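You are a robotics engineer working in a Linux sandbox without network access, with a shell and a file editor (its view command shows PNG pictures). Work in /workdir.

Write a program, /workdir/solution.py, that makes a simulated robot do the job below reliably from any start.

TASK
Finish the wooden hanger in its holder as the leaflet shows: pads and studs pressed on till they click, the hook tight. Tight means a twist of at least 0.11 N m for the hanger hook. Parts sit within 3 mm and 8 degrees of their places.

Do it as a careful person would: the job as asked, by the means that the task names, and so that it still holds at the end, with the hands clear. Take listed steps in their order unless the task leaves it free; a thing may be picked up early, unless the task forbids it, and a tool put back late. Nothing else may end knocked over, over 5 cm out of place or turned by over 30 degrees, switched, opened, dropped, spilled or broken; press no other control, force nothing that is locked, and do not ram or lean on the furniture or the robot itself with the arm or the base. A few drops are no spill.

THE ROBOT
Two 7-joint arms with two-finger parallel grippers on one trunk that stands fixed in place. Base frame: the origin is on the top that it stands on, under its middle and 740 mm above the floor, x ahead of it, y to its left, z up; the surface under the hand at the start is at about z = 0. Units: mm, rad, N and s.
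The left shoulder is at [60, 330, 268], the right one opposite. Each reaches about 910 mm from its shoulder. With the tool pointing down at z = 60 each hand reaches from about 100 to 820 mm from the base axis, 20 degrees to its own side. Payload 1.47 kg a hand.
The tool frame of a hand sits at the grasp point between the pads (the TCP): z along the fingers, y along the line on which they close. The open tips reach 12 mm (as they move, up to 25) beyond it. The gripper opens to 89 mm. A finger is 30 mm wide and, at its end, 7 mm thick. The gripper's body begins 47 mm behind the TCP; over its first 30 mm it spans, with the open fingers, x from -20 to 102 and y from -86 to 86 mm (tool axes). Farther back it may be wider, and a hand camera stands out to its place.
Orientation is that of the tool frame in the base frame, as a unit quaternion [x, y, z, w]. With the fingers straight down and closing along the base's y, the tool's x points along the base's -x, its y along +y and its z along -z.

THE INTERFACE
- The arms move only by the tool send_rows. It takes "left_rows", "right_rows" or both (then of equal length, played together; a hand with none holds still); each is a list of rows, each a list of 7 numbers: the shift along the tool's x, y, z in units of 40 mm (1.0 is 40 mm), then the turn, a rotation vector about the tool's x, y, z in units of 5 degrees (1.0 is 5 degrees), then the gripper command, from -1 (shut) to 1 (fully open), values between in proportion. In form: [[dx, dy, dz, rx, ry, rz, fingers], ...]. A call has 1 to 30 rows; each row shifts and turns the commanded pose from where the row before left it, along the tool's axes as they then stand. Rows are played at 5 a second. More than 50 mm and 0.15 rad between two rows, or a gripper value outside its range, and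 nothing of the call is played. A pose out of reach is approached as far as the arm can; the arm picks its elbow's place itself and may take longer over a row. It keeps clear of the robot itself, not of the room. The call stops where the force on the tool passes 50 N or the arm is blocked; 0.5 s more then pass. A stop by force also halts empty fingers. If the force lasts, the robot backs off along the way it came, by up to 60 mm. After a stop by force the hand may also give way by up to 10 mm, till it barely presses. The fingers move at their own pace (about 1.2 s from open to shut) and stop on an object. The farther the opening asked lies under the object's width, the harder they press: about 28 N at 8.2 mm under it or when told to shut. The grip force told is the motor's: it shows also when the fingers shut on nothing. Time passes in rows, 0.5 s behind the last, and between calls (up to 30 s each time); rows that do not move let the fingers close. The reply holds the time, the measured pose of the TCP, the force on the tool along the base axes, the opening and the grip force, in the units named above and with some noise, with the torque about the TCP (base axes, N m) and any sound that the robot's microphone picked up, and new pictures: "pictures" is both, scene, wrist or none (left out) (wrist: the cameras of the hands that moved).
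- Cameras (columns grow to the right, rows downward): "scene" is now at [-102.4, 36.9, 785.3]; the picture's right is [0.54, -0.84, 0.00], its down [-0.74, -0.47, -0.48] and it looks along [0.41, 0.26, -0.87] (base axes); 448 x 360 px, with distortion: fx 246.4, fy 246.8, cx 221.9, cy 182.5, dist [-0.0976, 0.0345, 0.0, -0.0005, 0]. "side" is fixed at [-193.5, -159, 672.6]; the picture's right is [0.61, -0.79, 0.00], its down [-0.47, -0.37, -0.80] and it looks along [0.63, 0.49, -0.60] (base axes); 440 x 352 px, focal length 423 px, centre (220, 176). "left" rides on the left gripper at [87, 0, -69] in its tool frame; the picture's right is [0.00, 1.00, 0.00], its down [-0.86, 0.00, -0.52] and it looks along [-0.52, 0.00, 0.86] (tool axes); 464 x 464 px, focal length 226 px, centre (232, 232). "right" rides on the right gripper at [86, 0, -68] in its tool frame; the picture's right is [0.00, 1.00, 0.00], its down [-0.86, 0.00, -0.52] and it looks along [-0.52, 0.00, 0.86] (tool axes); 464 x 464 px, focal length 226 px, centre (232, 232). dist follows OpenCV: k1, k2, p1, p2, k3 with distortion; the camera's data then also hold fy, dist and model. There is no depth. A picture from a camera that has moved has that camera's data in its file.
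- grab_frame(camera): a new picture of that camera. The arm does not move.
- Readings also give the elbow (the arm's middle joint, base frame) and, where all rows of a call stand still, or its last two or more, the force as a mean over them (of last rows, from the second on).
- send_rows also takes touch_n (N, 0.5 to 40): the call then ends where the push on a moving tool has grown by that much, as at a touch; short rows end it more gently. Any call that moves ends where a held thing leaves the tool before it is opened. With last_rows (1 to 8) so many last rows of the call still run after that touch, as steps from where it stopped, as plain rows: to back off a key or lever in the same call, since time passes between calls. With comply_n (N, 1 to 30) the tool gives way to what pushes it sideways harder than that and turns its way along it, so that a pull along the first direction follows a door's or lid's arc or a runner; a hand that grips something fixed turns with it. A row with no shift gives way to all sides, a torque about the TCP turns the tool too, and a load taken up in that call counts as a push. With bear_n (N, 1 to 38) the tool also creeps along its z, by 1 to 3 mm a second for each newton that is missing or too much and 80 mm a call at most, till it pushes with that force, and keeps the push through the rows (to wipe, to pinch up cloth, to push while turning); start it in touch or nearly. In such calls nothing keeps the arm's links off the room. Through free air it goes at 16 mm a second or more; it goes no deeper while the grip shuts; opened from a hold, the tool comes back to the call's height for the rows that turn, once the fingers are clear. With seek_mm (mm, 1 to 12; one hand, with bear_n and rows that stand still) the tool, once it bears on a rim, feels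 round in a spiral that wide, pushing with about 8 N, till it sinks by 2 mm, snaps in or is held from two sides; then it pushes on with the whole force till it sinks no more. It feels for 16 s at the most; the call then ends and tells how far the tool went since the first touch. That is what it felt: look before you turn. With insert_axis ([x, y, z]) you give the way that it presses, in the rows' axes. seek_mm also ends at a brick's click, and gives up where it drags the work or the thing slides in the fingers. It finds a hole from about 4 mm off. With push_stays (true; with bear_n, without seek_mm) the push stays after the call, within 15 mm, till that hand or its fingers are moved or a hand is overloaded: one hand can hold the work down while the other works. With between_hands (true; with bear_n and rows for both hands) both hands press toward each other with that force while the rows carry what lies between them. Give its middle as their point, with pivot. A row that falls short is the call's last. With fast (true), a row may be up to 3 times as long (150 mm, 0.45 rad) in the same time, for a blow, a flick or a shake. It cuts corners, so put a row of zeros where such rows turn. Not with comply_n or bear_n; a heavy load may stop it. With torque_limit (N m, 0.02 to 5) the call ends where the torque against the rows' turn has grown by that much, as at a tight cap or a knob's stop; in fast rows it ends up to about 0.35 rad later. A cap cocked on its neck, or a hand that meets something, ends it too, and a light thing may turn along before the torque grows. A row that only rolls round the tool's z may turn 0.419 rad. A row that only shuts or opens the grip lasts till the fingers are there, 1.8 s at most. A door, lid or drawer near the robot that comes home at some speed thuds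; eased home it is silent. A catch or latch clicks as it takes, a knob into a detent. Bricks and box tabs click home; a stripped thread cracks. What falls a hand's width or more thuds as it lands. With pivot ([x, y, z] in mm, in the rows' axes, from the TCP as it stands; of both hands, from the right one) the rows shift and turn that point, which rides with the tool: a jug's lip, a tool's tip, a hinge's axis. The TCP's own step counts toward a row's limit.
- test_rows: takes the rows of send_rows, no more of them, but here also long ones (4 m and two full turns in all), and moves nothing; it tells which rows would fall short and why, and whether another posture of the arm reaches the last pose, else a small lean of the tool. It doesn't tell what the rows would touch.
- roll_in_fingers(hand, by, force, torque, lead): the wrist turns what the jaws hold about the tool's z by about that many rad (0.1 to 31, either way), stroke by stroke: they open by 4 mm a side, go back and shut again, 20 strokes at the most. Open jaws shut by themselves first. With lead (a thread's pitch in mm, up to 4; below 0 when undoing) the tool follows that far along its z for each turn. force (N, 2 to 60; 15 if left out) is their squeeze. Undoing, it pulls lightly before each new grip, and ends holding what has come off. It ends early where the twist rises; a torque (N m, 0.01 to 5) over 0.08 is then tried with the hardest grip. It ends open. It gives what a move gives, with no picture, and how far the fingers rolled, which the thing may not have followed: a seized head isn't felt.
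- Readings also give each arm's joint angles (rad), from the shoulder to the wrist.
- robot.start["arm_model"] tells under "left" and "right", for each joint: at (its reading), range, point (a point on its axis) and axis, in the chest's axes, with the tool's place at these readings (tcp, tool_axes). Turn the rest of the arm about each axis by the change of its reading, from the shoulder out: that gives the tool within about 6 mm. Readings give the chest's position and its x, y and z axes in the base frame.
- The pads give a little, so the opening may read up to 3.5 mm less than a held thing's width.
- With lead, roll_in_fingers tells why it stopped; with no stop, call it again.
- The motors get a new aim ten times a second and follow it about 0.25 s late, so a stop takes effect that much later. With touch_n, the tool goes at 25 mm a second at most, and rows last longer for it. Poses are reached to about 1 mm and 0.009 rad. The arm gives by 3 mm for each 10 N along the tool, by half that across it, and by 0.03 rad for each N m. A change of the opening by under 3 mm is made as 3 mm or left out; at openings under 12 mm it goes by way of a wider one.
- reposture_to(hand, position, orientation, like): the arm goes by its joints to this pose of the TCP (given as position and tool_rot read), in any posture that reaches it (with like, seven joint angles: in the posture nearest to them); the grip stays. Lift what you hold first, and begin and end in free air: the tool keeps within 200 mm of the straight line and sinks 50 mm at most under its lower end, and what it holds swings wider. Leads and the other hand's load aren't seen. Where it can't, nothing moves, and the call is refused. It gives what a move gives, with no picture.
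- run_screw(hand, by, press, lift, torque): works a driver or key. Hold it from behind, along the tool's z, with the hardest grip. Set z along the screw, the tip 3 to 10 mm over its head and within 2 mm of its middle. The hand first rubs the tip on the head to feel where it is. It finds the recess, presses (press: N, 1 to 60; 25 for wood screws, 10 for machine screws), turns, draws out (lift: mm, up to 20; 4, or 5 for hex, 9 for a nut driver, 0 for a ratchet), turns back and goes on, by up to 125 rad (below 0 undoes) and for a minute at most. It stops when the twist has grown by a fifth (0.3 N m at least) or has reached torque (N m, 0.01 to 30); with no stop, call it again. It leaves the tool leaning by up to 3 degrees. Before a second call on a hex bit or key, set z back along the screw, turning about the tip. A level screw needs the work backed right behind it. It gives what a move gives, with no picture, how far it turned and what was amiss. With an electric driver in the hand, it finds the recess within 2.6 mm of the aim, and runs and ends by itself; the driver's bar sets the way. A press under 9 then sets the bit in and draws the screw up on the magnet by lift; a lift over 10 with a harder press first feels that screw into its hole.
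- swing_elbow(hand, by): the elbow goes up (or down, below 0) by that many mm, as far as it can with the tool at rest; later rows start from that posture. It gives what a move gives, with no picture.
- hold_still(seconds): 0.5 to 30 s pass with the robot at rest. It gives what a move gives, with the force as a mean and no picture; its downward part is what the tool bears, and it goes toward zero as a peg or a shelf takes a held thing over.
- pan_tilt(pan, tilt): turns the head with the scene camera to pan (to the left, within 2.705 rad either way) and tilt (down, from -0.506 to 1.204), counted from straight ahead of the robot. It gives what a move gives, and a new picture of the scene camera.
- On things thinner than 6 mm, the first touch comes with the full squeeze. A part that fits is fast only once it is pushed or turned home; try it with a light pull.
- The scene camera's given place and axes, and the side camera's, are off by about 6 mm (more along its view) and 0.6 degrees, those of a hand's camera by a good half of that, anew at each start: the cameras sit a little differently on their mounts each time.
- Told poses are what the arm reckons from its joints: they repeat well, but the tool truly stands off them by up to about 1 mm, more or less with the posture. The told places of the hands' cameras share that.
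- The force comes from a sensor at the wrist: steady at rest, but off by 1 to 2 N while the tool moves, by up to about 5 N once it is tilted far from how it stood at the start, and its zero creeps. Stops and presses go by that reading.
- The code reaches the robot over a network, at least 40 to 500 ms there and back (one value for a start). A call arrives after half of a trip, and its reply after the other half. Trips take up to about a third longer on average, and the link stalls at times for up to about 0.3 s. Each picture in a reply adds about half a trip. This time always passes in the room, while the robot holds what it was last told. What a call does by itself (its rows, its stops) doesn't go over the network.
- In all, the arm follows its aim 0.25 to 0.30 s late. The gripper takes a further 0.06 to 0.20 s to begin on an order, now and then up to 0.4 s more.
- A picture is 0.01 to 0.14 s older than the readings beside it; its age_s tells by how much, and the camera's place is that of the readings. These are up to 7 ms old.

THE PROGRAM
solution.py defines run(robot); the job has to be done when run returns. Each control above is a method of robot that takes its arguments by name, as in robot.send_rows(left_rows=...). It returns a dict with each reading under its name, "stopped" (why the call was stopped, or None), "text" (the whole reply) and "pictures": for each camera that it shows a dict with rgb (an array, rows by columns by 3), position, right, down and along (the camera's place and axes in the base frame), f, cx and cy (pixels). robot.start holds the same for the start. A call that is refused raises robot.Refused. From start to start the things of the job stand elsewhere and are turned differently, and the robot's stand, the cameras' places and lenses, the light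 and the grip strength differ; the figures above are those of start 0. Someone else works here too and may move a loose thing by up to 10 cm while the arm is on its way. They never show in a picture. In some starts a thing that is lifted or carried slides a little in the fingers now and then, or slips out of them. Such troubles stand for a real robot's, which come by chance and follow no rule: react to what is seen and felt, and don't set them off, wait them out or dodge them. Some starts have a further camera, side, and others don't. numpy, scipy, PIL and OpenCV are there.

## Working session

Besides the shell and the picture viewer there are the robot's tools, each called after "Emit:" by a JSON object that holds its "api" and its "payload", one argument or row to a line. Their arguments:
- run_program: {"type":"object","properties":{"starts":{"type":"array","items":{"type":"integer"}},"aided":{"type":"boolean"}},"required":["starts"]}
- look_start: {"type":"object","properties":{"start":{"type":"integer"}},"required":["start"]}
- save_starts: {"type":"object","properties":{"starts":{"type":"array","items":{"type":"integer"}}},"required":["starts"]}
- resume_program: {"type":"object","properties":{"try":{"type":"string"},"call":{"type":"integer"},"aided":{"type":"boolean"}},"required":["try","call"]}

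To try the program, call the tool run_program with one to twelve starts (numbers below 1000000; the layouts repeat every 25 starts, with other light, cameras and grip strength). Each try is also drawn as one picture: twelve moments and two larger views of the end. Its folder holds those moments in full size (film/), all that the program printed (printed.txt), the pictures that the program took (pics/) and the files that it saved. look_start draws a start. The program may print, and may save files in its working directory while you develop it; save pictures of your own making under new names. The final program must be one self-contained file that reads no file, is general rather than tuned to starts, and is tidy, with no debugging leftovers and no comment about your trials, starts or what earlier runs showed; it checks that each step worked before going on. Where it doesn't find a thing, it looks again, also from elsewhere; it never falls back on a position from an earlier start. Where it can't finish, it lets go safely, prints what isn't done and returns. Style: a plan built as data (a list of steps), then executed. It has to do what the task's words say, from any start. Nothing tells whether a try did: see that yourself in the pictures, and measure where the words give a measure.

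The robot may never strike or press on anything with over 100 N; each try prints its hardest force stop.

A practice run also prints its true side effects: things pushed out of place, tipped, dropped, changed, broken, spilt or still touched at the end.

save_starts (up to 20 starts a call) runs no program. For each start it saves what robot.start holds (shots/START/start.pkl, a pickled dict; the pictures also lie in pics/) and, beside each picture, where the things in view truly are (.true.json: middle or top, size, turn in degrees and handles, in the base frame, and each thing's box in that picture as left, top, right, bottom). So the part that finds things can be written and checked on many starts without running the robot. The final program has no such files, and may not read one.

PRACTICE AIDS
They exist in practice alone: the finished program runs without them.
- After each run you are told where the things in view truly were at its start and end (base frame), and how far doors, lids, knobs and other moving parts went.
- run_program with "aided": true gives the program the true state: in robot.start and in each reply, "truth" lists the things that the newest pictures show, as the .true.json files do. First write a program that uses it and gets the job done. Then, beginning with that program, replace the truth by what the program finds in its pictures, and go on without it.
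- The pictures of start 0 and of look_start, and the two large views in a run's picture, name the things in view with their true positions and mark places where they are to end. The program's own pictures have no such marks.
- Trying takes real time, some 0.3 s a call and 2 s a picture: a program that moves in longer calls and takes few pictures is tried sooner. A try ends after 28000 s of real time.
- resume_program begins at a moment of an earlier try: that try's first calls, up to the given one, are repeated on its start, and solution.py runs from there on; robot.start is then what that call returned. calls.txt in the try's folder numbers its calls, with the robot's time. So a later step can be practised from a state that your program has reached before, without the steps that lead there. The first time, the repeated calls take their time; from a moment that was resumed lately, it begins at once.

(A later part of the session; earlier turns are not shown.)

```bash
cd /workdir; cat > show_truth.py <<'E'
import json,pickle,glob,sys
for s in range(25):
    try: d=pickle.load(open(f'shots/{s}/start.pkl','rb'))
    except: continue
    T={}
    for f in glob.glob(f'shots/{s}/pics/*.true.json'):
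        for t in json.load(open(f))['things']:
            k=(t['name'],tuple(t.get('centre',t.get('top',[0]))))
            if k not in T or 'size' in t: T[k]=t
    print('start',s,'L',d['left_position'],'R',d['right_position'],len(d['pictures']))
    out=[]
    for k in sorted(T):
        t=T[k]
        if 'size' in t: out.append(f"{t['name'].split()[-1]} {[int(x) for x in t['centre']]} {int(t['yaw'])}/{t['tilt']}"+('' if t['size'] in ([48,22,82],[420,193,265],[42,36,30],[22,22,16],[300,12,126],[16,16,25]) else str(t['size'])))
        else: out.append(str(t))
    print('   ','; '.join(out))
E
python3 show_truth.py
```

```text
start 0 L [427.2, 470.9, 383.7] R [390.0, 34.9, 332.6] 4
    hook [382, 224, 7] 137/97; leaflet [611, 125, 133] -111/0; pad [246, 373, 15] -76/0; pad [333, 385, 15] -147/0; ring [333, 132, 8] -180/0; hanger [448, 189, 75] -104/0; stud [205, 100, 8] 107/89; stud [294, 221, 8] -5/89
start 1 L [368.9, 538.9, 329.3] R [462.4, 20.5, 327.4] 4
    hook [363, 299, 7] 167/97; leaflet [603, 223, 133] -96/0; pad [193, 342, 15] -162/0; pad [208, 153, 15] 105/0; ring [311, 345, 8] 152/0; {'name': 'small blue t-shirt', 'centre': [350.0, -283.0, 24.0], 'corners': [[393.0, -167.0, 2.0], [257.0, -258.0, 11.0], [292.0, -359.0, 40.0], [453.0, -367.0, 4.0]], 'top_z': 70.0, 'own_corners': [[336.0, -258.0, 2.0], [301.0, -208.0, 3.0], [323.0, -202.0, 4.0], [399.0, -335.0, 1.0]], 'lies_open': 0.26, 'neck': [375.0, -165.0, 2.0], 'box': [288, 111, 344, 155]}; hanger [418, 242, 75] -99/0; stud [269, 209, 8] -39/89; stud [317, 131, 8] 123/89
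start 2 L [371.2, 522.1, 309.3] R [317.8, 44.9, 367.2] 4
    hook [238, 245, 7] -122/97; leaflet [599, 153, 133] -106/0; pad [274, 334, 15] -175/0; pad [329, 240, 15] -118/0; ring [248, 516, 8] 63/0; {'name': 'small blue t-shirt', 'centre': [322.0, -226.0, 24.0], 'corners': [[376.0, -115.0, 2.0], [232.0, -193.0, 11.0], [258.0, -297.0, 40.0], [417.0, -319.0, 4.0]], 'top_z': 70.0, 'own_corners': [[311.0, -200.0, 2.0], [281.0, -147.0, 3.0], [303.0, -143.0, 4.0], [366.0, -282.0, 1.0]], 'lies_open': 0.26, 'neck': [358.0, -111.0, 2.0], 'box': [261, 93, 307, 134]}; hanger [438, 290, 75] -104/0; stud [318, 51, 8] 163/89; stud [381, 356, 8] -8/89
start 3 L [366.2, 525.6, 306.8] R [388.1, 53.2, 325.7] 4
    hook [442, 372, 41] 112/0; leaflet [663, 170, 133] -105/0; pad [189, 236, 15] 9/0; pad [348, 317, 15] -119/0; ring [373, 156, 8] 67/0; {'name': 'small blue t-shirt', 'centre': [370.0, -261.0, 24.0], 'corners': [[420.0, -149.0, 2.0], [278.0, -231.0, 11.0], [308.0, -335.0, 40.0], [469.0, -351.0, 4.0]], 'top_z': 70.0, 'own_corners': [[358.0, -236.0, 2.0], [326.0, -184.0, 3.0], [348.0, -180.0, 4.0], [416.0, -316.0, 1.0]], 'lies_open': 0.26, 'neck': [401.0, -146.0, 2.0]}; hanger [466, 259, 75] -102/0; stud [279, 244, 8] 35/89; stud [280, 303, 8] -91/89
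start 4 L [68.5, 730.4, 308.7] R [462.8, 13.0, 350.0] 4
    hook [269, 588, 7] 95/97; pad [298, 326, 15] -144/0; pad [391, 144, 15] 45/0; ring [228, 480, 8] -55/0; {'name': 'small blue t-shirt', 'centre': [404.0, -133.0, 24.0], 'corners': [[438.0, -15.0, 2.0], [309.0, -116.0, 11.0], [352.0, -215.0, 40.0], [514.0, -209.0, 4.0]], 'top_z': 70.0, 'own_corners': [[388.0, -110.0, 2.0], [349.0, -63.0, 3.0], [371.0, -56.0, 4.0], [457.0, -182.0, 1.0]], 'lies_open': 0.26, 'neck': [419.0, -15.0, 2.0], 'box': [40, 94, 112, 147]}; stud [288, 152, 8] -31/89; stud [298, 433, 8] 20/89
start 5 L [69.0, 730.7, 363.3] R [462.6, 11.9, 286.8] 4
    hook [381, 362, 7] -27/97; leaflet [586, 217, 133] -100/0; pad [255, 279, 15] -141/0; pad [292, 155, 15] -75/0; ring [309, 401, 8] 20/0; {'name': 'small blue t-shirt', 'centre': [296.0, -244.0, 24.0], 'corners': [[351.0, -134.0, 2.0], [205.0, -210.0, 11.0], [230.0, -314.0, 40.0], [390.0, -339.0, 4.0]], 'top_z': 70.0, 'own_corners': [[284.0, -218.0, 2.0], [255.0, -165.0, 3.0], [277.0, -161.0, 4.0], [339.0, -301.0, 1.0]], 'lies_open': 0.26, 'neck': [332.0, -130.0, 2.0], 'box': [391, 336, 412, 344]}; hanger [417, 271, 75] -104/0; stud [207, 527, 8] 169/89; stud [237, 80, 8] -147/89
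start 6 L [68.7, 730.2, 338.7] R [388.5, 45.3, 323.9] 4
    hook [363, 537, 7] -178/97; pad [307, 686, 15] -161/0; pad [381, 245, 15] 112/0; ring [357, 301, 8] 165/0; {'name': 'small blue t-shirt', 'centre': [417.0, -29.0, 24.0], 'corners': [[446.0, 91.0, 2.0], [322.0, -15.0, 11.0], [369.0, -112.0, 40.0], [530.0, -100.0, 4.0]], 'top_z': 70.0, 'own_corners': [[401.0, -6.0, 2.0], [360.0, 39.0, 3.0], [381.0, 48.0, 4.0], [472.0, -75.0, 1.0]], 'lies_open': 0.26, 'neck': [427.0, 91.0, 2.0], 'box': [166, 92, 219, 134]}; stud [151, 605, 8] 130/89; stud [211, 641, 8] 96/89
start 7 L [434.1, 453.9, 284.9] R [462.7, 10.5, 370.2] 4
    hook [332, 439, 7] -27/97; leaflet [610, 101, 133] -112/0; pad [211, 188, 15] -2/0; pad [231, 316, 15] -2/0; ring [280, 299, 8] 162/0; hanger [467, 259, 75] -102/0; stud [363, 52, 8] 34/87; stud [417, 252, 8] -122/89
start 8 L [443.9, 473.2, 315.7] R [388.8, 46.5, 322.0] 4
    hook [415, 447, 7] 46/97; leaflet [601, 180, 133] -92/0; pad [254, 227, 15] 138/0; pad [358, 358, 15] -30/0; ring [333, 240, 8] -45/0; hanger [424, 227, 75] -104/0; stud [236, 85, 8] -44/89; stud [238, 377, 8] -76/89
start 9 L [68.3, 730.3, 325.0] R [433.9, -330.2, 325.5] 4
    t-shirt [384, -463, 30] -85/0[180.0, 199.0, 20.0]; t-shirt [391, -469, 10] -88/0[180.0, 199.0, 20.0]; hook [163, 548, 7] -129/97; pad [149, 295, 15] -86/0; pad [227, 328, 15] 7/0; ring [252, 451, 8] 138/0; {'name': 'small blue t-shirt', 'centre': [391.0, -120.0, 24.0], 'corners': [[410.0, 2.0, 2.0], [295.0, -115.0, 11.0], [350.0, -207.0, 40.0], [510.0, -182.0, 4.0]], 'top_z': 70.0, 'own_corners': [[373.0, -99.0, 2.0], [328.0, -57.0, 3.0], [349.0, -47.0, 4.0], [450.0, -161.0, 1.0]], 'lies_open': 0.26, 'neck': [391.0, 0.0, 2.0], 'box': [0, 65, 50, 136]}; stud [201, 398, 8] -20/89; stud [236, 177, 8] -74/89
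start 10 L [68.4, 730.4, 314.5] R [386.7, 61.0, 353.3] 4
    hook [100, 625, 2] 1/90; pad [5, 470, 15] -92/0; pad [150, 399, 15] -57/0; ring [35, 553, 8] -137/0; {'name': 'small blue t-shirt', 'centre': [388.0, -74.0, 24.0], 'corners': [[382.0, 49.0, 2.0], [292.0, -88.0, 11.0], [364.0, -167.0, 40.0], [516.0, -112.0, 4.0]], 'top_z': 70.0, 'own_corners': [[365.0, -57.0, 2.0], [314.0, -25.0, 3.0], [331.0, -11.0, 4.0], [453.0, -103.0, 1.0]], 'lies_open': 0.26, 'neck': [364.0, 43.0, 2.0], 'box': [50, 70, 126, 124]}; hanger [245, 435, 75] -76/0; stud [219, 202, 8] -154/89; stud [219, 350, 8] 42/88
start 11 L [343.8, 503.5, 333.7] R [391.6, 6.7, 380.6] 4
    hook [318, 346, 7] -146/97; leaflet [634, 92, 133] -105/0; pad [175, 122, 15] 129/0; pad [439, 27, 15] -16/0; ring [392, 345, 8] 76/0; hanger [460, 233, 75] -101/0; stud [284, 154, 8] 89/89; stud [367, 83, 8] 69/89
start 12 L [68.4, 730.5, 334.3] R [387.0, 63.6, 335.9] 4
    hook [155, 209, 7] 132/97; leaflet [543, 140, 133] -96/0; pad [256, 273, 15] 74/0; pad [283, 434, 15] -36/0; ring [284, 339, 8] -1/0; {'name': 'small blue t-shirt', 'centre': [300.0, -244.0, 24.0], 'corners': [[343.0, -129.0, 2.0], [206.0, -220.0, 11.0], [242.0, -321.0, 40.0], [404.0, -328.0, 4.0]], 'top_z': 70.0, 'own_corners': [[286.0, -220.0, 2.0], [251.0, -170.0, 3.0], [273.0, -164.0, 4.0], [349.0, -296.0, 1.0]], 'lies_open': 0.26, 'neck': [324.0, -127.0, 2.0]}; hanger [365, 281, 75] -98/0; stud [197, 393, 8] 42/89; stud [243, 144, 8] -118/89
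start 13 L [68.3, 730.2, 356.4] R [461.6, 29.5, 290.0] 4
    hook [296, 413, 7] 19/97; leaflet [614, 298, 133] -95/0; pad [186, 502, 15] -121/0; pad [259, 279, 15] 175/0; ring [441, 97, 8] 15/0; {'name': 'small blue t-shirt', 'centre': [408.0, -196.0, 24.0], 'corners': [[439.0, -77.0, 2.0], [312.0, -181.0, 11.0], [358.0, -278.0, 40.0], [519.0, -270.0, 4.0]], 'top_z': 70.0, 'own_corners': [[392.0, -174.0, 2.0], [352.0, -127.0, 3.0], [373.0, -119.0, 4.0], [461.0, -244.0, 1.0]], 'lies_open': 0.26, 'neck': [421.0, -77.0, 2.0], 'box': [261, 60, 322, 115]}; hanger [423, 332, 75] -93/0; stud [188, 355, 8] -62/89; stud [348, 324, 8] -71/89
start 14 L [386.9, 412.7, 300.4] R [385.2, 70.5, 328.0] 4
    hook [356, 452, 7] 155/97; leaflet [633, 312, 133] -99/0; pad [281, 329, 15] 170/0; pad [349, 287, 15] 178/0; ring [382, 369, 8] -175/0; {'name': 'small blue t-shirt', 'centre': [374.0, -134.0, 24.0], 'corners': [[420.0, -19.0, 2.0], [281.0, -107.0, 11.0], [314.0, -209.0, 40.0], [475.0, -221.0, 4.0]], 'top_z': 70.0, 'own_corners': [[360.0, -109.0, 2.0], [327.0, -58.0, 3.0], [349.0, -53.0, 4.0], [421.0, -187.0, 1.0]], 'lies_open': 0.26, 'neck': [401.0, -17.0, 2.0], 'box': [292, 80, 365, 134]}; hanger [454, 389, 75] -100/0; stud [207, 443, 8] -92/89; stud [411, 450, 8] 152/89
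start 15 L [68.6, 730.5, 308.1] R [462.6, 14.0, 341.0] 4
    hook [165, 162, 7] -122/97; pad [251, 233, 15] -144/0; pad [259, 387, 15] -61/0; ring [144, 481, 8] 131/0; {'name': 'small blue t-shirt', 'centre': [417.0, -172.0, 24.0], 'corners': [[429.0, -50.0, 2.0], [320.0, -173.0, 11.0], [381.0, -262.0, 40.0], [538.0, -227.0, 4.0]], 'top_z': 70.0, 'own_corners': [[397.0, -153.0, 2.0], [350.0, -113.0, 3.0], [370.0, -102.0, 4.0], [477.0, -211.0, 1.0]], 'lies_open': 0.26, 'neck': [410.0, -53.0, 2.0], 'box': [0, 75, 45, 140]}; stud [201, 298, 8] 63/89; stud [406, 486, 8] -56/89
start 16 L [68.4, 730.2, 294.3] R [385.8, 65.4, 355.9] 4
    hook [280, 425, 7] -87/97; leaflet [625, 310, 133] -95/0; pad [154, 148, 15] 109/0; pad [228, 315, 15] -71/0; ring [329, 314, 8] -20/0; {'name': 'small blue t-shirt', 'centre': [411.0, -191.0, 24.0], 'corners': [[440.0, -71.0, 2.0], [315.0, -179.0, 11.0], [364.0, -275.0, 40.0], [524.0, -262.0, 4.0]], 'top_z': 70.0, 'own_corners': [[394.0, -169.0, 2.0], [353.0, -124.0, 3.0], [374.0, -115.0, 4.0], [466.0, -237.0, 1.0]], 'lies_open': 0.26, 'neck': [421.0, -72.0, 2.0]}; hanger [412, 338, 75] -91/0; stud [208, 517, 8] -81/89; stud [365, 473, 8] -167/89
start 17 L [68.7, 729.8, 333.8] R [508.0, 24.9, 304.7] 4
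    hook [227, 572, 7] 147/97; leaflet [553, 344, 133] -82/0; pad [179, 154, 15] 136/0; pad [182, 462, 15] -22/0; ring [289, 238, 8] 72/0; {'name': 'small blue t-shirt', 'centre': [446.0, -140.0, 24.0], 'corners': [[446.0, -17.0, 2.0], [349.0, -149.0, 11.0], [418.0, -232.0, 40.0], [572.0, -183.0, 4.0]], 'top_z': 70.0, 'own_corners': [[424.0, -122.0, 2.0], [374.0, -87.0, 3.0], [393.0, -74.0, 4.0], [509.0, -172.0, 1.0]], 'lies_open': 0.26, 'neck': [428.0, -21.0, 2.0], 'box': [158, 89, 225, 135]}; stud [178, 241, 8] -91/89; stud [245, 336, 8] -161/89
start 18 L [328.2, 421.4, 373.2] R [461.5, 26.4, 339.0] 4
    hook [251, 554, 7] -122/97; leaflet [576, 223, 133] -93/0; pad [232, 278, 15] 80/0; pad [308, 441, 15] 113/0; ring [243, 455, 8] 78/0; {'name': 'small blue t-shirt', 'centre': [388.0, -202.0, 24.0], 'corners': [[418.0, -82.0, 2.0], [293.0, -188.0, 11.0], [340.0, -285.0, 40.0], [501.0, -274.0, 4.0]], 'top_z': 70.0, 'own_corners': [[372.0, -179.0, 2.0], [331.0, -134.0, 3.0], [352.0, -125.0, 4.0], [443.0, -248.0, 1.0]], 'lies_open': 0.26, 'neck': [399.0, -82.0, 2.0], 'box': [192, 25, 255, 81]}; hanger [394, 327, 75] -92/0; stud [181, 249, 8] 118/89; stud [302, 309, 8] -119/89
start 19 L [68.0, 730.6, 321.1] R [390.8, 28.8, 325.0] 4
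    hook [291, 401, 7] -149/97; leaflet [592, 334, 133] -99/0; pad [196, 341, 15] 15/0; pad [196, 433, 15] -167/0; ring [468, 617, 8] 47/0; {'name': 'small blue t-shirt', 'centre': [398.0, -104.0, 24.0], 'corners': [[426.0, 16.0, 2.0], [302.0, -91.0, 11.0], [350.0, -187.0, 40.0], [511.0, -174.0, 4.0]], 'top_z': 70.0, 'own_corners': [[381.0, -81.0, 2.0], [340.0, -36.0, 3.0], [361.0, -27.0, 4.0], [453.0, -149.0, 1.0]], 'lies_open': 0.26, 'neck': [408.0, 16.0, 2.0], 'box': [146, 81, 207, 129]}; stud [205, 600, 8] -24/89; stud [331, 119, 8] 164/89
start 20 L [68.7, 730.3, 387.7] R [462.8, 19.8, 328.7] 4
    hook [315, 331, 41] 12/0; leaflet [589, 353, 133] -92/0; pad [137, 394, 15] 119/0; pad [232, 456, 15] -49/0; ring [460, 559, 8] -156/0; {'name': 'small blue t-shirt', 'centre': [347.0, -161.0, 24.0], 'corners': [[380.0, -42.0, 2.0], [252.0, -145.0, 11.0], [297.0, -242.0, 40.0], [458.0, -235.0, 4.0]], 'top_z': 70.0, 'own_corners': [[331.0, -138.0, 2.0], [292.0, -91.0, 3.0], [313.0, -83.0, 4.0], [401.0, -208.0, 1.0]], 'lies_open': 0.26, 'neck': [361.0, -42.0, 2.0], 'box': [41, 87, 114, 136]}; stud [159, 205, 8] 60/89; stud [397, 109, 8] 109/89
start 21 L [185.7, 710.2, 388.8] R [387.3, 60.0, 334.7] 4
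    hook [223, 466, 7] -50/97; leaflet [532, 311, 133] -94/0; pad [114, 171, 15] -134/0; pad [282, 274, 15] -88/0; ring [279, 368, 8] 2/0; {'name': 'small blue t-shirt', 'centre': [397.0, -197.0, 24.0], 'corners': [[415.0, -76.0, 2.0], [300.0, -193.0, 11.0], [357.0, -285.0, 40.0], [516.0, -258.0, 4.0]], 'top_z': 70.0, 'own_corners': [[378.0, -177.0, 2.0], [333.0, -135.0, 3.0], [354.0, -125.0, 4.0], [456.0, -238.0, 1.0]], 'lies_open': 0.26, 'neck': [396.0, -78.0, 2.0], 'box': [12, 61, 99, 127]}; hanger [351, 329, 75] -86/0; stud [247, 169, 8] 119/89; stud [312, 94, 8] -107/89
start 22 L [68.5, 730.3, 286.8] R [391.0, 26.1, 380.8] 4
    hook [331, 355, 7] -170/97; leaflet [569, 292, 133] -98/0; pad [193, 265, 15] -53/0; pad [234, 418, 15] 120/0; ring [247, 579, 8] -135/0; {'name': 'small blue t-shirt', 'centre': [376.0, -160.0, 24.0], 'corners': [[408.0, -41.0, 2.0], [280.0, -144.0, 11.0], [326.0, -241.0, 40.0], [487.0, -234.0, 4.0]], 'top_z': 70.0, 'own_corners': [[360.0, -137.0, 2.0], [320.0, -90.0, 3.0], [341.0, -82.0, 4.0], [429.0, -207.0, 1.0]], 'lies_open': 0.26, 'neck': [389.0, -41.0, 2.0], 'box': [249, 22, 313, 83]}; stud [272, 152, 8] 36/89; stud [278, 312, 8] -36/89
start 23 L [68.5, 730.8, 369.6] R [386.9, 59.0, 291.6] 4
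    hook [343, 493, 7] -37/97; leaflet [565, 208, 133] -97/0; pad [117, 461, 15] 1/0; pad [292, 270, 15] 94/0; ring [194, 303, 8] 147/0; {'name': 'small blue t-shirt', 'centre': [366.0, -181.0, 24.0], 'corners': [[399.0, -62.0, 2.0], [271.0, -164.0, 11.0], [315.0, -262.0, 40.0], [476.0, -256.0, 4.0]], 'top_z': 70.0, 'own_corners': [[350.0, -158.0, 2.0], [311.0, -111.0, 3.0], [333.0, -103.0, 4.0], [419.0, -229.0, 1.0]], 'lies_open': 0.26, 'neck': [381.0, -62.0, 2.0], 'box': [132, 58, 200, 111]}; hanger [388, 348, 75] -94/0; stud [185, 536, 8] 106/89; stud [260, 455, 8] -116/89
start 24 L [68.3, 730.7, 294.8] R [387.2, 59.3, 361.9] 4
    hook [296, 573, 7] 171/97; pad [146, 420, 15] -84/0; pad [261, 273, 15] -167/0; ring [253, 488, 8] 22/0; {'name': 'small blue t-shirt', 'centre': [395.0, -34.0, 24.0], 'corners': [[416.0, 87.0, 2.0], [299.0, -27.0, 11.0], [353.0, -120.0, 40.0], [513.0, -98.0, 4.0]], 'top_z': 70.0, 'own_corners': [[377.0, -13.0, 2.0], [334.0, 30.0, 3.0], [354.0, 40.0, 4.0], [453.0, -76.0, 1.0]], 'lies_open': 0.26, 'neck': [398.0, 86.0, 2.0], 'box': [0, 78, 52, 152]}; hanger [363, 494, 75] -88/0; stud [160, 493, 8] -153/89; stud [282, 397, 8] -48/89
```

```bash
cd /workdir; python3 -c "
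from PIL import Image, ImageDraw
for name,rng in [('a',range(1,13)),('b',range(13,25))]:
  M=Image.new('RGB',(440*4,352*3))
  for i,s in enumerate(rng):
    im=Image.open(f'shots/{s}/pics/000_side.png').convert('RGB'); ImageDraw.Draw(im).text((5,5),str(s),fill=(255,0,0))
    M.paste(im,(440*(i%4),352*(i//4)))
  M.save(f'v/side_{name}.png')
"
```

```text
(no output)
```

View /workdir/v/side_a.png

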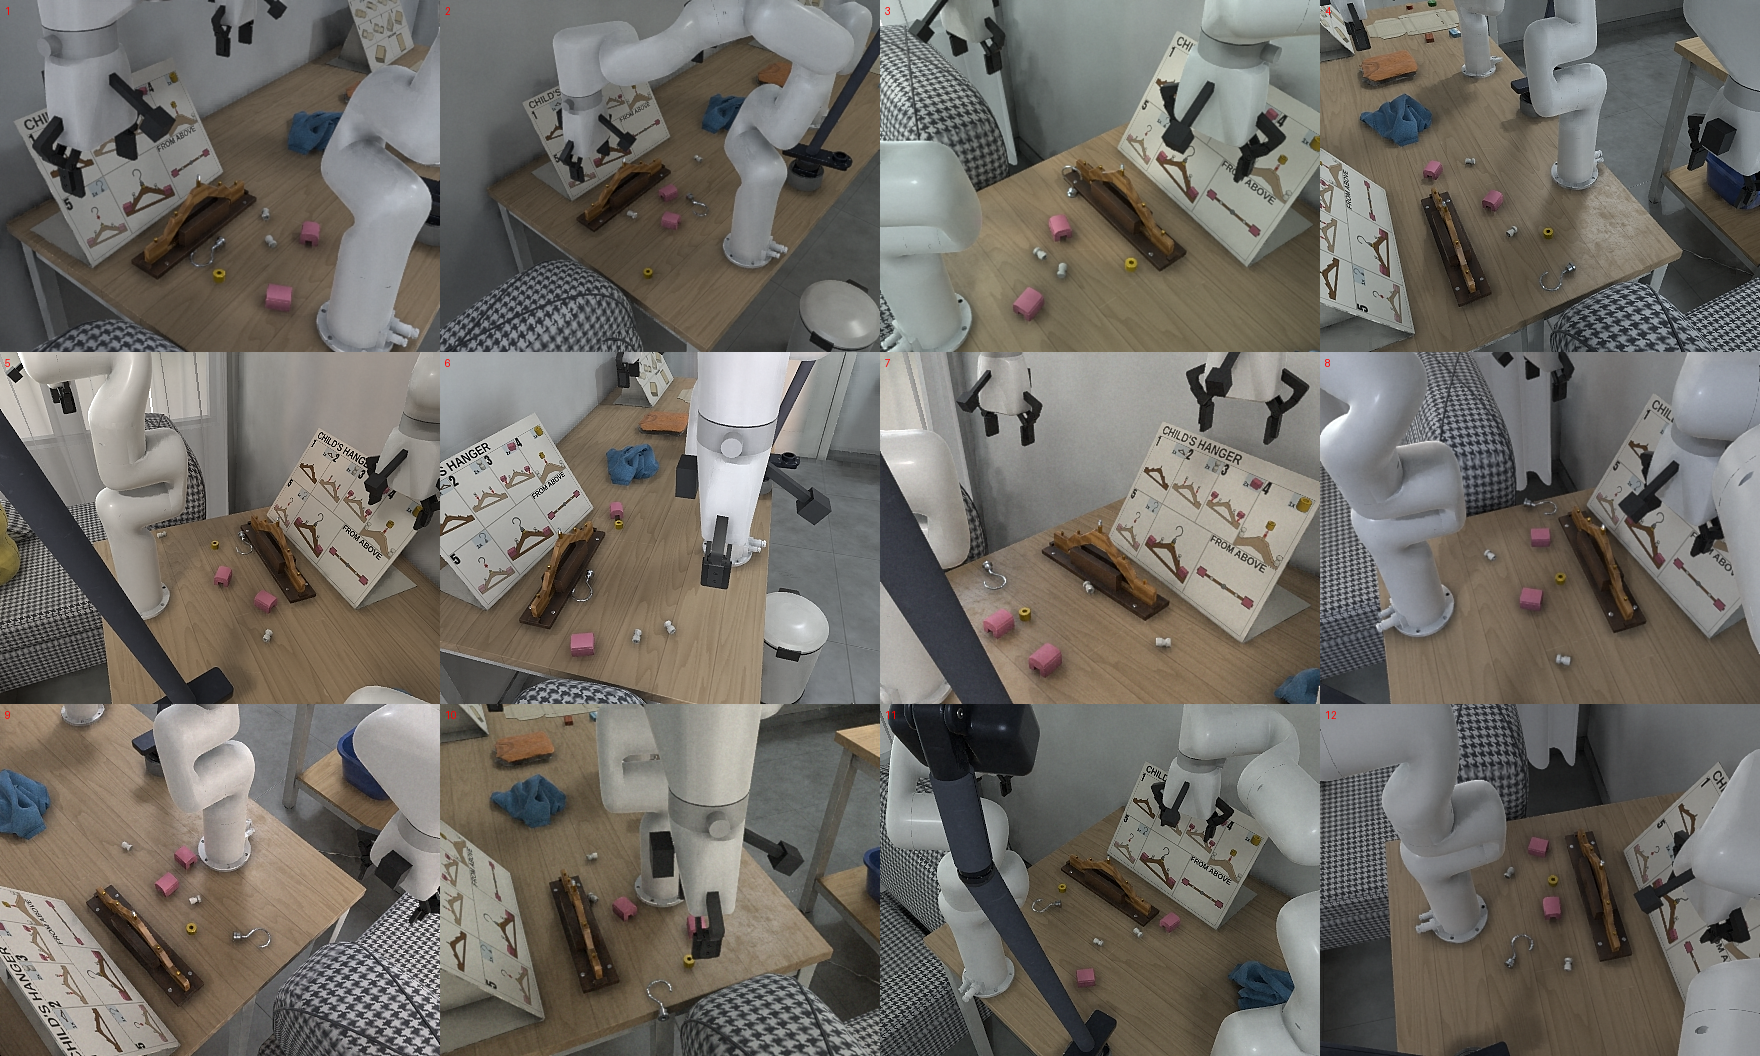

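View /workdir/v/side_b.png

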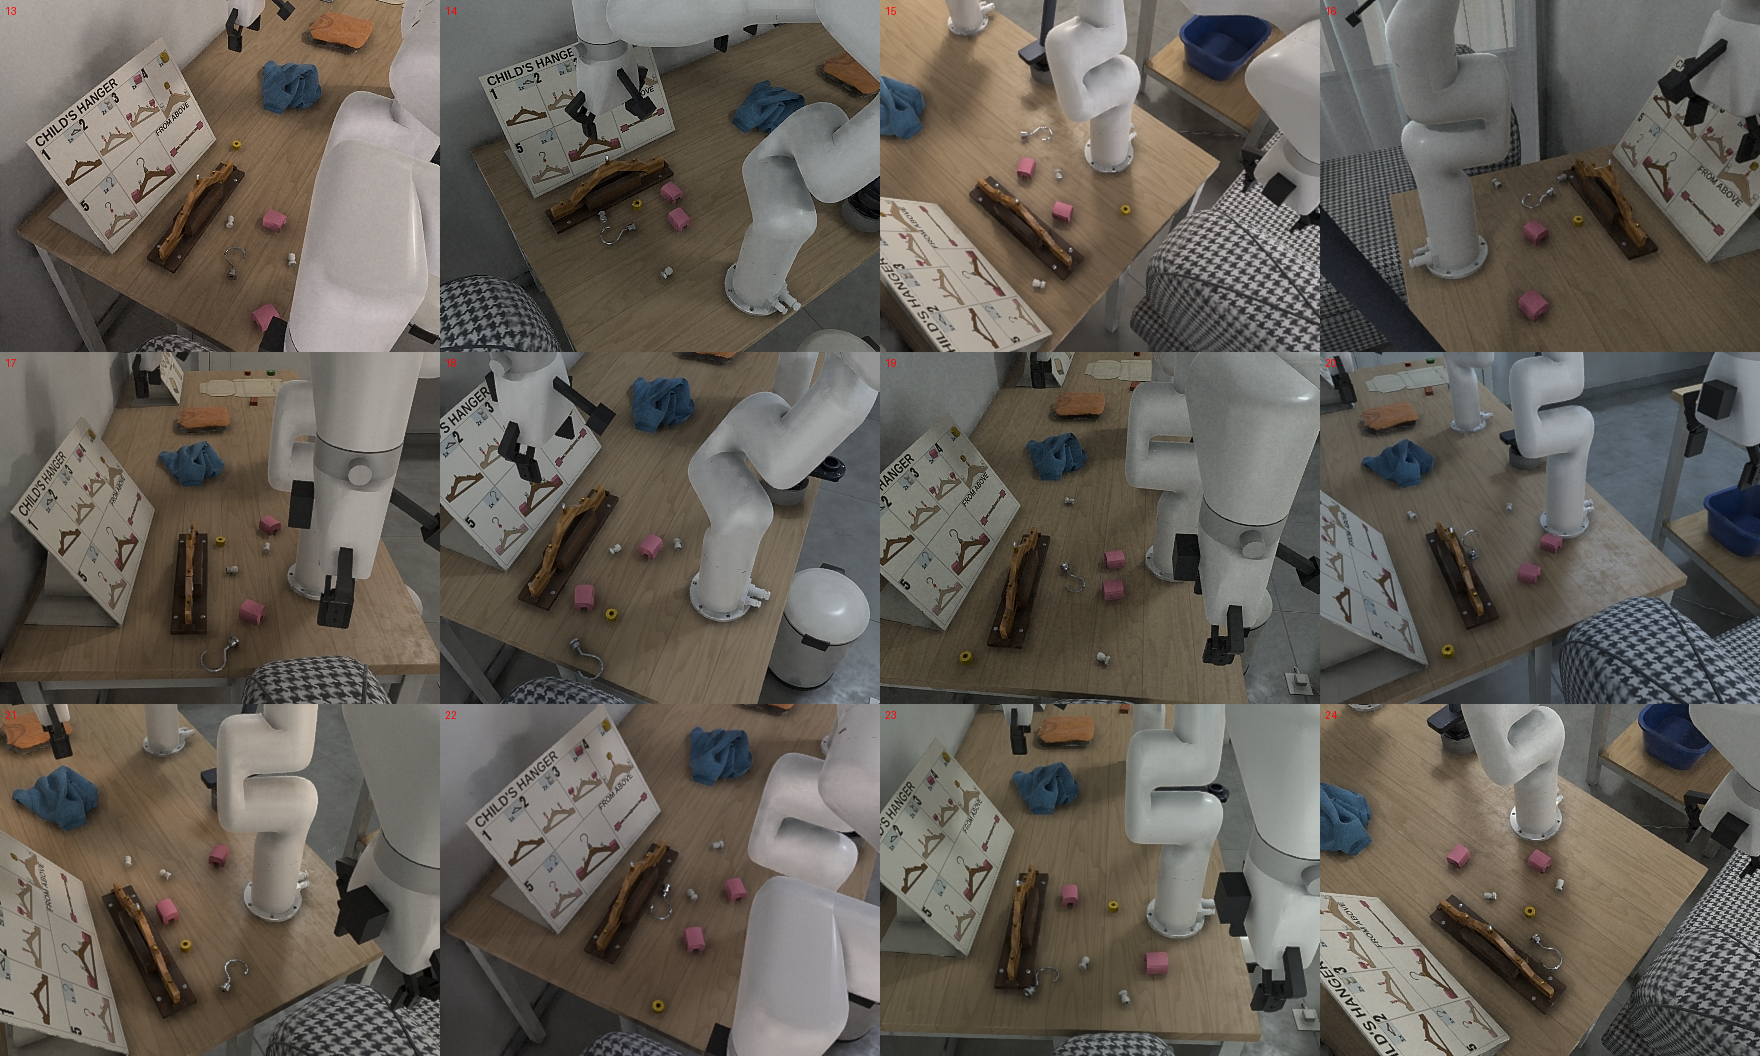

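```bash
cd /workdir; cat > solution.py <<'E'
import numpy as np, os, pickle
from scipy.spatial.transform import Rotation as Rot
def unit(v): v=np.asarray(v,float); return v/np.linalg.norm(v)
CAM_R=np.array([[0,1,0],[-0.8572,0,-0.515],[-0.515,0,0.8572]]).T
CAM_P=np.array([87,0,-69.])
def look_pose(eye,target,xhint):
    a=unit(np.array(target,float)-eye); r=unit(np.cross(a,xhint)); d=np.cross(a,r)
    R=np.c_[r,d,a]@CAM_R.T
    return np.array(eye)-R@CAM_P,R
class A:
    def __init__(s,robot): s.r=robot; s.st=robot.start; s.n=0
    def pose(s,h): return np.array(s.st[h+'_position']),Rot.from_quat(s.st[h+'_tool_rot']).as_matrix()
    def move(s,h,p,R,g=1,**k):
        p0,R0=s.pose(h); rv=Rot.from_matrix(R0.T@R).as_rotvec()
        n=int(max(1,np.ceil(np.linalg.norm(p-p0)/35),np.ceil(np.linalg.norm(rv)/0.13)))
        rows=[];Rc=R0
        for i in range(n):
            rows.append(list(Rc.T@(p-p0)/n/40)+list(np.degrees(rv/n)/5)+[g]); Rc=Rc@Rot.from_rotvec(rv/n).as_matrix()
        rows.append([0]*6+[g])
        for i in range(0,len(rows),30):
            s.st=s.r.send_rows(**{h+'_rows':rows[i:i+30]},**k)
        p1,R1=s.pose(h)
        print('move',h,np.round(p,1),'err',np.round(p1-p,1),np.round(Rot.from_matrix(R1.T@R).as_rotvec(),3),s.st['stopped'],s.st[h+'_joint angles'])
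    def snap(s,h):
        r=s.r.grab_frame(camera=h); pickle.dump(r,open(f'snap{s.n:02d}.pkl','wb')); s.n+=1; return r
def run(robot):
    print(os.getcwd(),os.listdir('.'), [m for m in dir(robot) if not m.startswith('_')])
    a=A(robot)
    c=np.array([448,189,0.]); u=np.array([-0.242,-0.970,0]); n=np.array([0.970,-0.242,0]); z=np.array([0,0,1.])
    a.move('right',np.array([380,-200,330.]),a.pose('right')[1])
    print(a.st['text'])
    L=np.array([611,125,133.])
    views=[(L-n*200+z*190,L,-n),(L-n*130+z*150-u*80,L-u*80+z*20,-n),(L-n*130+z*150+u*80,L+u*80+z*20,-n),
      (c-n*170+z*230,c+z*90,-n),(c-n*150+z*170,c+z*100,-n),(c-n*140+z*160-u*90,c+z*80-u*90,-n),(c-n*140+z*160+u*90,c+z*80+u*90,-n),
      (c-n*70+z*270,c+z*100,-n),(c-n*70+z*240-u*100,c+z*60-u*100,-n)]
    for e,t,x in views:
        p,R=look_pose(e,t,x); a.move('left',p,R,pictures='none'); r=a.snap('left')
    print(r['text'])
    Rd=np.diag([-1.,1,-1])
    for p in [(380,230,170),(345,222,60),(330,140,50),(350,380,70),(300,370,70)]:
        a.move('left',np.array(p,float),Rd,pictures='none'); a.snap('left')
    a.move('left',np.array([330,300,200.]),Rd,pictures='none')
    for g in [0.5,0,-0.5,-0.8,-1]:
        a.move('left',np.array([330,300,200.]),Rd,g=g,pictures='none');a.move('left',np.array([330,300,200.]),Rd,g=g,pictures='none'); a.snap('left'); print(a.st['left_opening'])
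E
```

```text
(no output)
```

Emit:
{"api": "run_program", "payload": {
  "starts": [0],
  "aided": true
}}

```text
start 0: the program ran to its end; ended at 44 s after 45 calls; force stops 0; side effects: none; picture: runs/004_start0/film.png
truly, at the start (base frame, mm): size ring middle [333.0, 132.0, 8.0], turned -180.0 degrees; shoulder pad middle [246.0, 373.0, 15.0], turned -76.0 degrees; strap stud middle [205.0, 100.0, 8.0], turned 107.0 degrees; shoulder pad middle [333.0, 385.0, 15.0], turned -147.0 degrees; strap stud middle [294.0, 221.0, 8.0], turned -5.0 degrees; hanger hook middle [382.0, 224.0, 7.0], turned 137.0 degrees; small wooden hanger middle [448.0, 189.0, 75.0], turned -104.0 degrees; hanger leaflet middle [611.0, 125.0, 133.0], turned -111.0 degrees
truly, at the end (base frame, mm): size ring middle [333.0, 132.0, 8.0], turned -180.0 degrees; shoulder pad middle [246.0, 373.0, 15.0], turned -76.0 degrees; strap stud middle [205.0, 100.0, 8.0], turned 107.0 degrees; shoulder pad middle [333.0, 385.0, 15.0], turned -147.0 degrees; strap stud middle [294.0, 221.0, 8.0], turned -5.0 degrees; hanger hook middle [382.0, 224.0, 7.0], turned 137.0 degrees; small wooden hanger middle [448.0, 189.0, 75.0], turned -104.0 degrees; small blue t-shirt middle [330.0, -326.0, 24.0], its own corners (two of the hem, then the upper outer ends) [[319.0, -301.0, 2.0], [289.0, -247.0, 3.0], [311.0, -244.0, 4.0], [374.0, -383.0, 1.0]], the middle of its top edge [366.0, -212.0, 2.0], 26% lying open; hanger leaflet middle [611.0, 125.0, 133.0], turned -111.0 degrees
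None [-0.719, -0.585, 0.976, 2.798, 1.314, 0.464, 2.04]
move left [396.8 109.  142.3] err [ 0.1 -0.3  0.3] [-0.001  0.003 -0.002] None [-0.506, -0.831, 1.33, 2.714, 1.276, 0.515, 2.695]
move left [453.5 187.6 188.7] err [0.4 0.5 0.1] [-0.001 -0.007  0.001] None [-1.314, -0.511, 1.485, 2.112, 0.513, 1.293, 2.82]
move left [476.2 285.  157.3] err [-0.3  0.2 -1.1] [-0.003 -0.001  0.001] None [-1.614, -0.476, 1.613, 2.155, 0.468, 1.189, 2.635]
taken
move left [380. 230. 170.] err [ 0.4 -0.7  0.1] [-0.002  0.006 -0.004] None [-0.855, -0.81, 1.045, 2.546, 0.744, 1.19, 2.829]
move left [345. 222.  60.] err [-0.6  0.9  0. ] [ 0.    -0.006  0.004] None [-0.871, -0.71, 1.361, 2.749, 0.991, 0.869, 2.791]
move left [330. 140.  50.] err [-0.1 -0.1  0.1] [ 0.002 -0.002  0.004] None [-0.796, -0.747, 1.52, 2.655, 1.066, 0.888, 2.997]
move left [350. 380.  70.] err [ 0.8  0.3 -0.1] [0.    0.006 0.   ] None [-1.213, -0.588, 1.169, 2.801, 0.82, 0.775, 2.377]
move left [300. 370.  70.] err [ 0.  -0.7  0.1] [-0.002  0.002  0.   ] None [-0.902, -0.712, 0.93, 2.972, 0.799, 0.822, 2.423]
move left [330. 300. 200.] err [-0.2  0.1 -0.2] [-0.002  0.     0.   ] None [-0.796, -0.969, 0.754, 2.674, 0.621, 1.335, 2.669]
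move left [330. 300. 200.] err [-0.3  0.  -0.3] [-0.002  0.     0.   ] None [-0.796, -0.969, 0.754, 2.674, 0.621, 1.335, 2.669]
move left [330. 300. 200.] err [ 1.1 -0.3 -0.4] [ 0.004 -0.006  0.   ] None [-0.801, -0.962, 0.764, 2.665, 0.618, 1.333, 2.676]
66.9
move left [330. 300. 200.] err [-0.5  0.2  0.6] [-0.002  0.    -0.002] None [-0.796, -0.969, 0.752, 2.672, 0.62, 1.337, 2.669]
move left [330. 300. 200.] err [-0.2 -0.1 -0.3] [ 0.004  0.006 -0.002] None [-0.791, -0.977, 0.754, 2.679, 0.623, 1.33, 2.669]
44.8
move left [330. 300. 200.] err [-0.2  0.  -0.4] [-0.002  0.    -0.002] None [-0.794, -0.969, 0.754, 2.674, 0.62, 1.333, 2.669]
move left [330. 300. 200.] err [-0.4  0.2  0.7] [-0.002  0.    -0.002] None [-0.796, -0.969, 0.752, 2.672, 0.618, 1.337, 2.669]
22.1
move left [330. 300. 200.] err [ 0.9 -0.1 -0.7] [-0.002  0.    -0.002] None [-0.798, -0.963, 0.757, 2.67, 0.621, 1.33, 2.669]
move left [330. 300. 200.] err [-0.5  0.2  0.5] [ 0.004 -0.006  0.008] None [-0.798, -0.969, 0.759, 2.669, 0.616, 1.339, 2.681]
8.0
move left [330. 300. 200.] err [ 0.  -0.6  0.3] [-0.002  0.    -0.002] None [-0.794, -0.967, 0.754, 2.67, 0.62, 1.335, 2.67]
move left [330. 300. 200.] err [0.1 0.7 0.4] [ 0.004  0.008 -0.002] None [-0.792, -0.974, 0.752, 2.677, 0.621, 1.33, 2.669]
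0.0
```

```bash
cd /workdir; ls runs/004_start0 runs/004_start0/pics | head -80 | tr '\n' ' '; head -40 runs/004_start0/printed.txt | cut -c1-400; head -8 runs/004_start0/calls.txt | cut -c1-300
```

```text
runs/004_start0: calls.txt film film.png pics printed.txt snap00.pkl snap01.pkl snap02.pkl snap03.pkl snap04.pkl snap05.pkl snap06.pkl snap07.pkl snap08.pkl snap09.pkl snap10.pkl snap11.pkl snap12.pkl snap13.pkl snap14.pkl snap15.pkl snap16.pkl snap17.pkl snap18.pkl solution.py  runs/004_start0/pics: 000_left.json 000_left.png 000_right.json 000_right.png 000_scene.json 000_scene.png 000_side.json 000_side.png 004_left.json 004_left.png 006_left.json 006_left.png 008_left.json 008_left.png 011_left.json 011_left.png 013_left.json 013_left.png 015_left.json 015_left.png 018_left.json 018_left.png 020_left.json 020_left.png 022_left.json 022_left.png 025_left.json 025_left.png 027_left.json 027_left.png 029_left.json 029_left.png 032_left.json 032_left.png 034_left.json 034_left.png 039_left.json 039_left.png 042_left.json 042_left.png 045_left.json 045_left.png 049_left.json 049_left.png 052_left.json 052_left.png /workdir/runs/004_start0 ['.link', 'solution.py', 'printed.txt', 'pics'] ['Refused', 'start']
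move right [ 380. -200.  330.] err [-0.6 -0.5  0.1] [ 0.002 -0.     0.   ] None [0.545, -0.457, -0.124, 2.182, -0.054, 1.417, -2.7]
time_s: 2.2
left_position: [427.2, 470.8, 383.6]
left_tool_rot: [0.0, 1.0, 0.0, -0.001]
left_wrist_force: [0.0, 0.1, 0.1]
left_ft_torque: [-0.02, 0.0, 0.0]
left_opening: 88.8
left_grasp_force: 0.0
left_joint angles: [-1.082, -0.333, 0.574, 1.869, 0.18, 1.557, 2.606]
left_elbow: [60.0, 268.9, 559.0]
right_position: [379.4, -200.5, 330.1]
right_tool_rot: [0.001, 1.0, 0.0, -0.001]
right_wrist_force: [0.4, 0.3, 0.3]
right_ft_torque: [-0.03, 0.06, -0.01]
right_opening: 88.8
right_grasp_force: 0.0
right_joint angles: [0.545, -0.457, -0.124, 2.182, -0.054, 1.417, -2.7]
right_elbow: [-7.1, -378.1, 554.1]
right joints allow a turn about the tool's z of: [6.283, -1.571]
chest position: [0.0, 0.1, 268.0]
chest axes: [[1.0, -0.0001, 0.0], [0.0001, 1.0, 0.0], [0.0, 0.0, 1.0]]
head pan, tilt: [0.571, 1.065]
move left [516.2 148.6 279.7] err [-0.2 -0.4  0.3] [-0.004  0.001  0.004] None [-0.927, -0.447, 1.161, 2.117, 0.499, 0.979, 2.92]
move left [602.4 209.6 237.1] err [ 0.7  0.5 -0.1] [ 0.001 -0.002 -0.004] None [-1.707, -0.421, 1.772, 1.927, 0.552, 0.939, 2.738]
move left [563.6  54.4 237.1] err [-0.  -0.7  0.2] [ 0.005 -0.001 -0.003] None [-1.454, -0.654, 1.705, 1.826, 0.723, 1.047, 2.944]
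move left [385.  204.7 194. ] err [-0.5 -0.2 -1.4] [-0.006  0.002  0.001] None [-0.531, -0.96, 0.89, 2.747, 0.93, 0.935, 2.599]
move left [409.9 198.5 161.4] err [-0.1  0.3  0.9] [ 0.01  -0.003  0.001] None [-0.466, -0.846, 1.084, 2.859, 1.372, 0.496, 2.375]
move left [440.3 283.6 142.3] err [ 0.3 -0.1 -0.6] [-0.003  0.003 -0.002] None [-0.719, -0.585, 0.976, 2.798, 1.314, 0.464, 2.04]
move left [396.8 109.  142.3] err [ 0.1 -0.3  0.3] [-0.001  0.003 -0.002] None [-0.506, -0.831, 1.33, 2.714, 1.276, 0.515, 2.695]
move left [453.5 187.6 188.7] err [0.4 0.5 0.1] [-0.001 -0.007  0.001] None [-1.314, -0.511, 1.485, 2.112, 0.513, 1.293, 2.82]
move left [476.2 285.  157.3] err [-0.3  0.2 -1.1] [-0.003 -0.001  0.001] None [-1.614, -0.476, 1.613, 2.155, 0.468, 1.189, 2.635]
taken
move left [380. 230. 170.] err [ 0.4 -0.7  0.1] [-0.002  0.006 -0.004] None [-0.855, -0.81, 1.045, 2.546, 0.744, 1.19, 2.829]
move left [345. 222.  60.] err [-0.6  0.9  0. ] [ 0.    -0.006  0.004] None [-0.871, -0.71, 1.361, 2.749, 0.991, 0.869, 2.791]
move left [330. 140.  50.] err [-0.1 -0.1  0.1] [ 0.002 -0.002  0.004] None [-0.796, -0.747, 1.52, 2.655, 1.066, 0.888, 2.997]
move left [350. 380.  70.] err [ 0.8  0.3 -0.1] [0.    0.006 0.   ] None [-1.213, -0.588, 1.169, 2.801, 0.82, 0.775, 2.377]
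move left [300. 370.  70.] err [ 0.  -0.7  0.1] [-0.002  0.002  0.   ] None [-0.902, -0.712, 0.93, 2.972, 0.799, 0.822, 2.423]
move left [330. 300. 200.] err [-0.2  0.1 -0.2] [-0.002  0.     0.   ] None [-0.796, -0.969, 0.754, 2.674, 0.621, 1.335, 2.669]
move left [330. 300. 200.] err [-0.3  0.  -0.3] [-0.002  0.     0.   ] None [-0.796, -0.969, 0.754, 2.674, 0.621, 1.335, 2.669]
1 2.2 s send_rows
2 5.1 s send_rows
3 5.2 s grab_frame
4 6.9 s send_rows
5 7.1 s grab_frame
6 9.0 s send_rows
7 9.1 s grab_frame
8 11.4 s send_rows
```

```bash
cd /workdir; cat > mont.py <<'E'
import sys,pickle,numpy as np,cv2
def montage(ims,path,cols=2,scale=2,gamma=0.8):
    ims=[cv2.resize(i,None,fx=scale,fy=scale,interpolation=cv2.INTER_CUBIC) if scale!=1 else i for i in ims]
    h=max(i.shape[0] for i in ims);w=max(i.shape[1] for i in ims)
    rows=(len(ims)+cols-1)//cols
    M=np.zeros((rows*h,cols*w,3),np.uint8)
    for k,i in enumerate(ims): M[(k//cols)*h:(k//cols)*h+i.shape[0],(k%cols)*w:(k%cols)*w+i.shape[1]]=i
    M=(255*(M/255.)**gamma).astype(np.uint8)
    cv2.imwrite(path,M[...,::-1])
E
python3 -c "
from mont import *
S=[pickle.load(open(f'runs/004_start0/snap{i:02d}.pkl','rb')) for i in range(19)]
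print(S[0].keys())
I=[s['pictures']['left']['rgb'] for s in S]
montage([I[i][:390][::-1,::-1] for i in (0,1,2,4)],'v/a.png')
montage([I[i][:390][::-1,::-1] for i in (5,6,7,8)],'v/b.png')
montage([I[i][:390][::-1,::-1] for i in (10,11,12,13)],'v/c.png')
"
```

```text
dict_keys(['stopped', 'text', 'taken', 'truth', 'pictures'])
```

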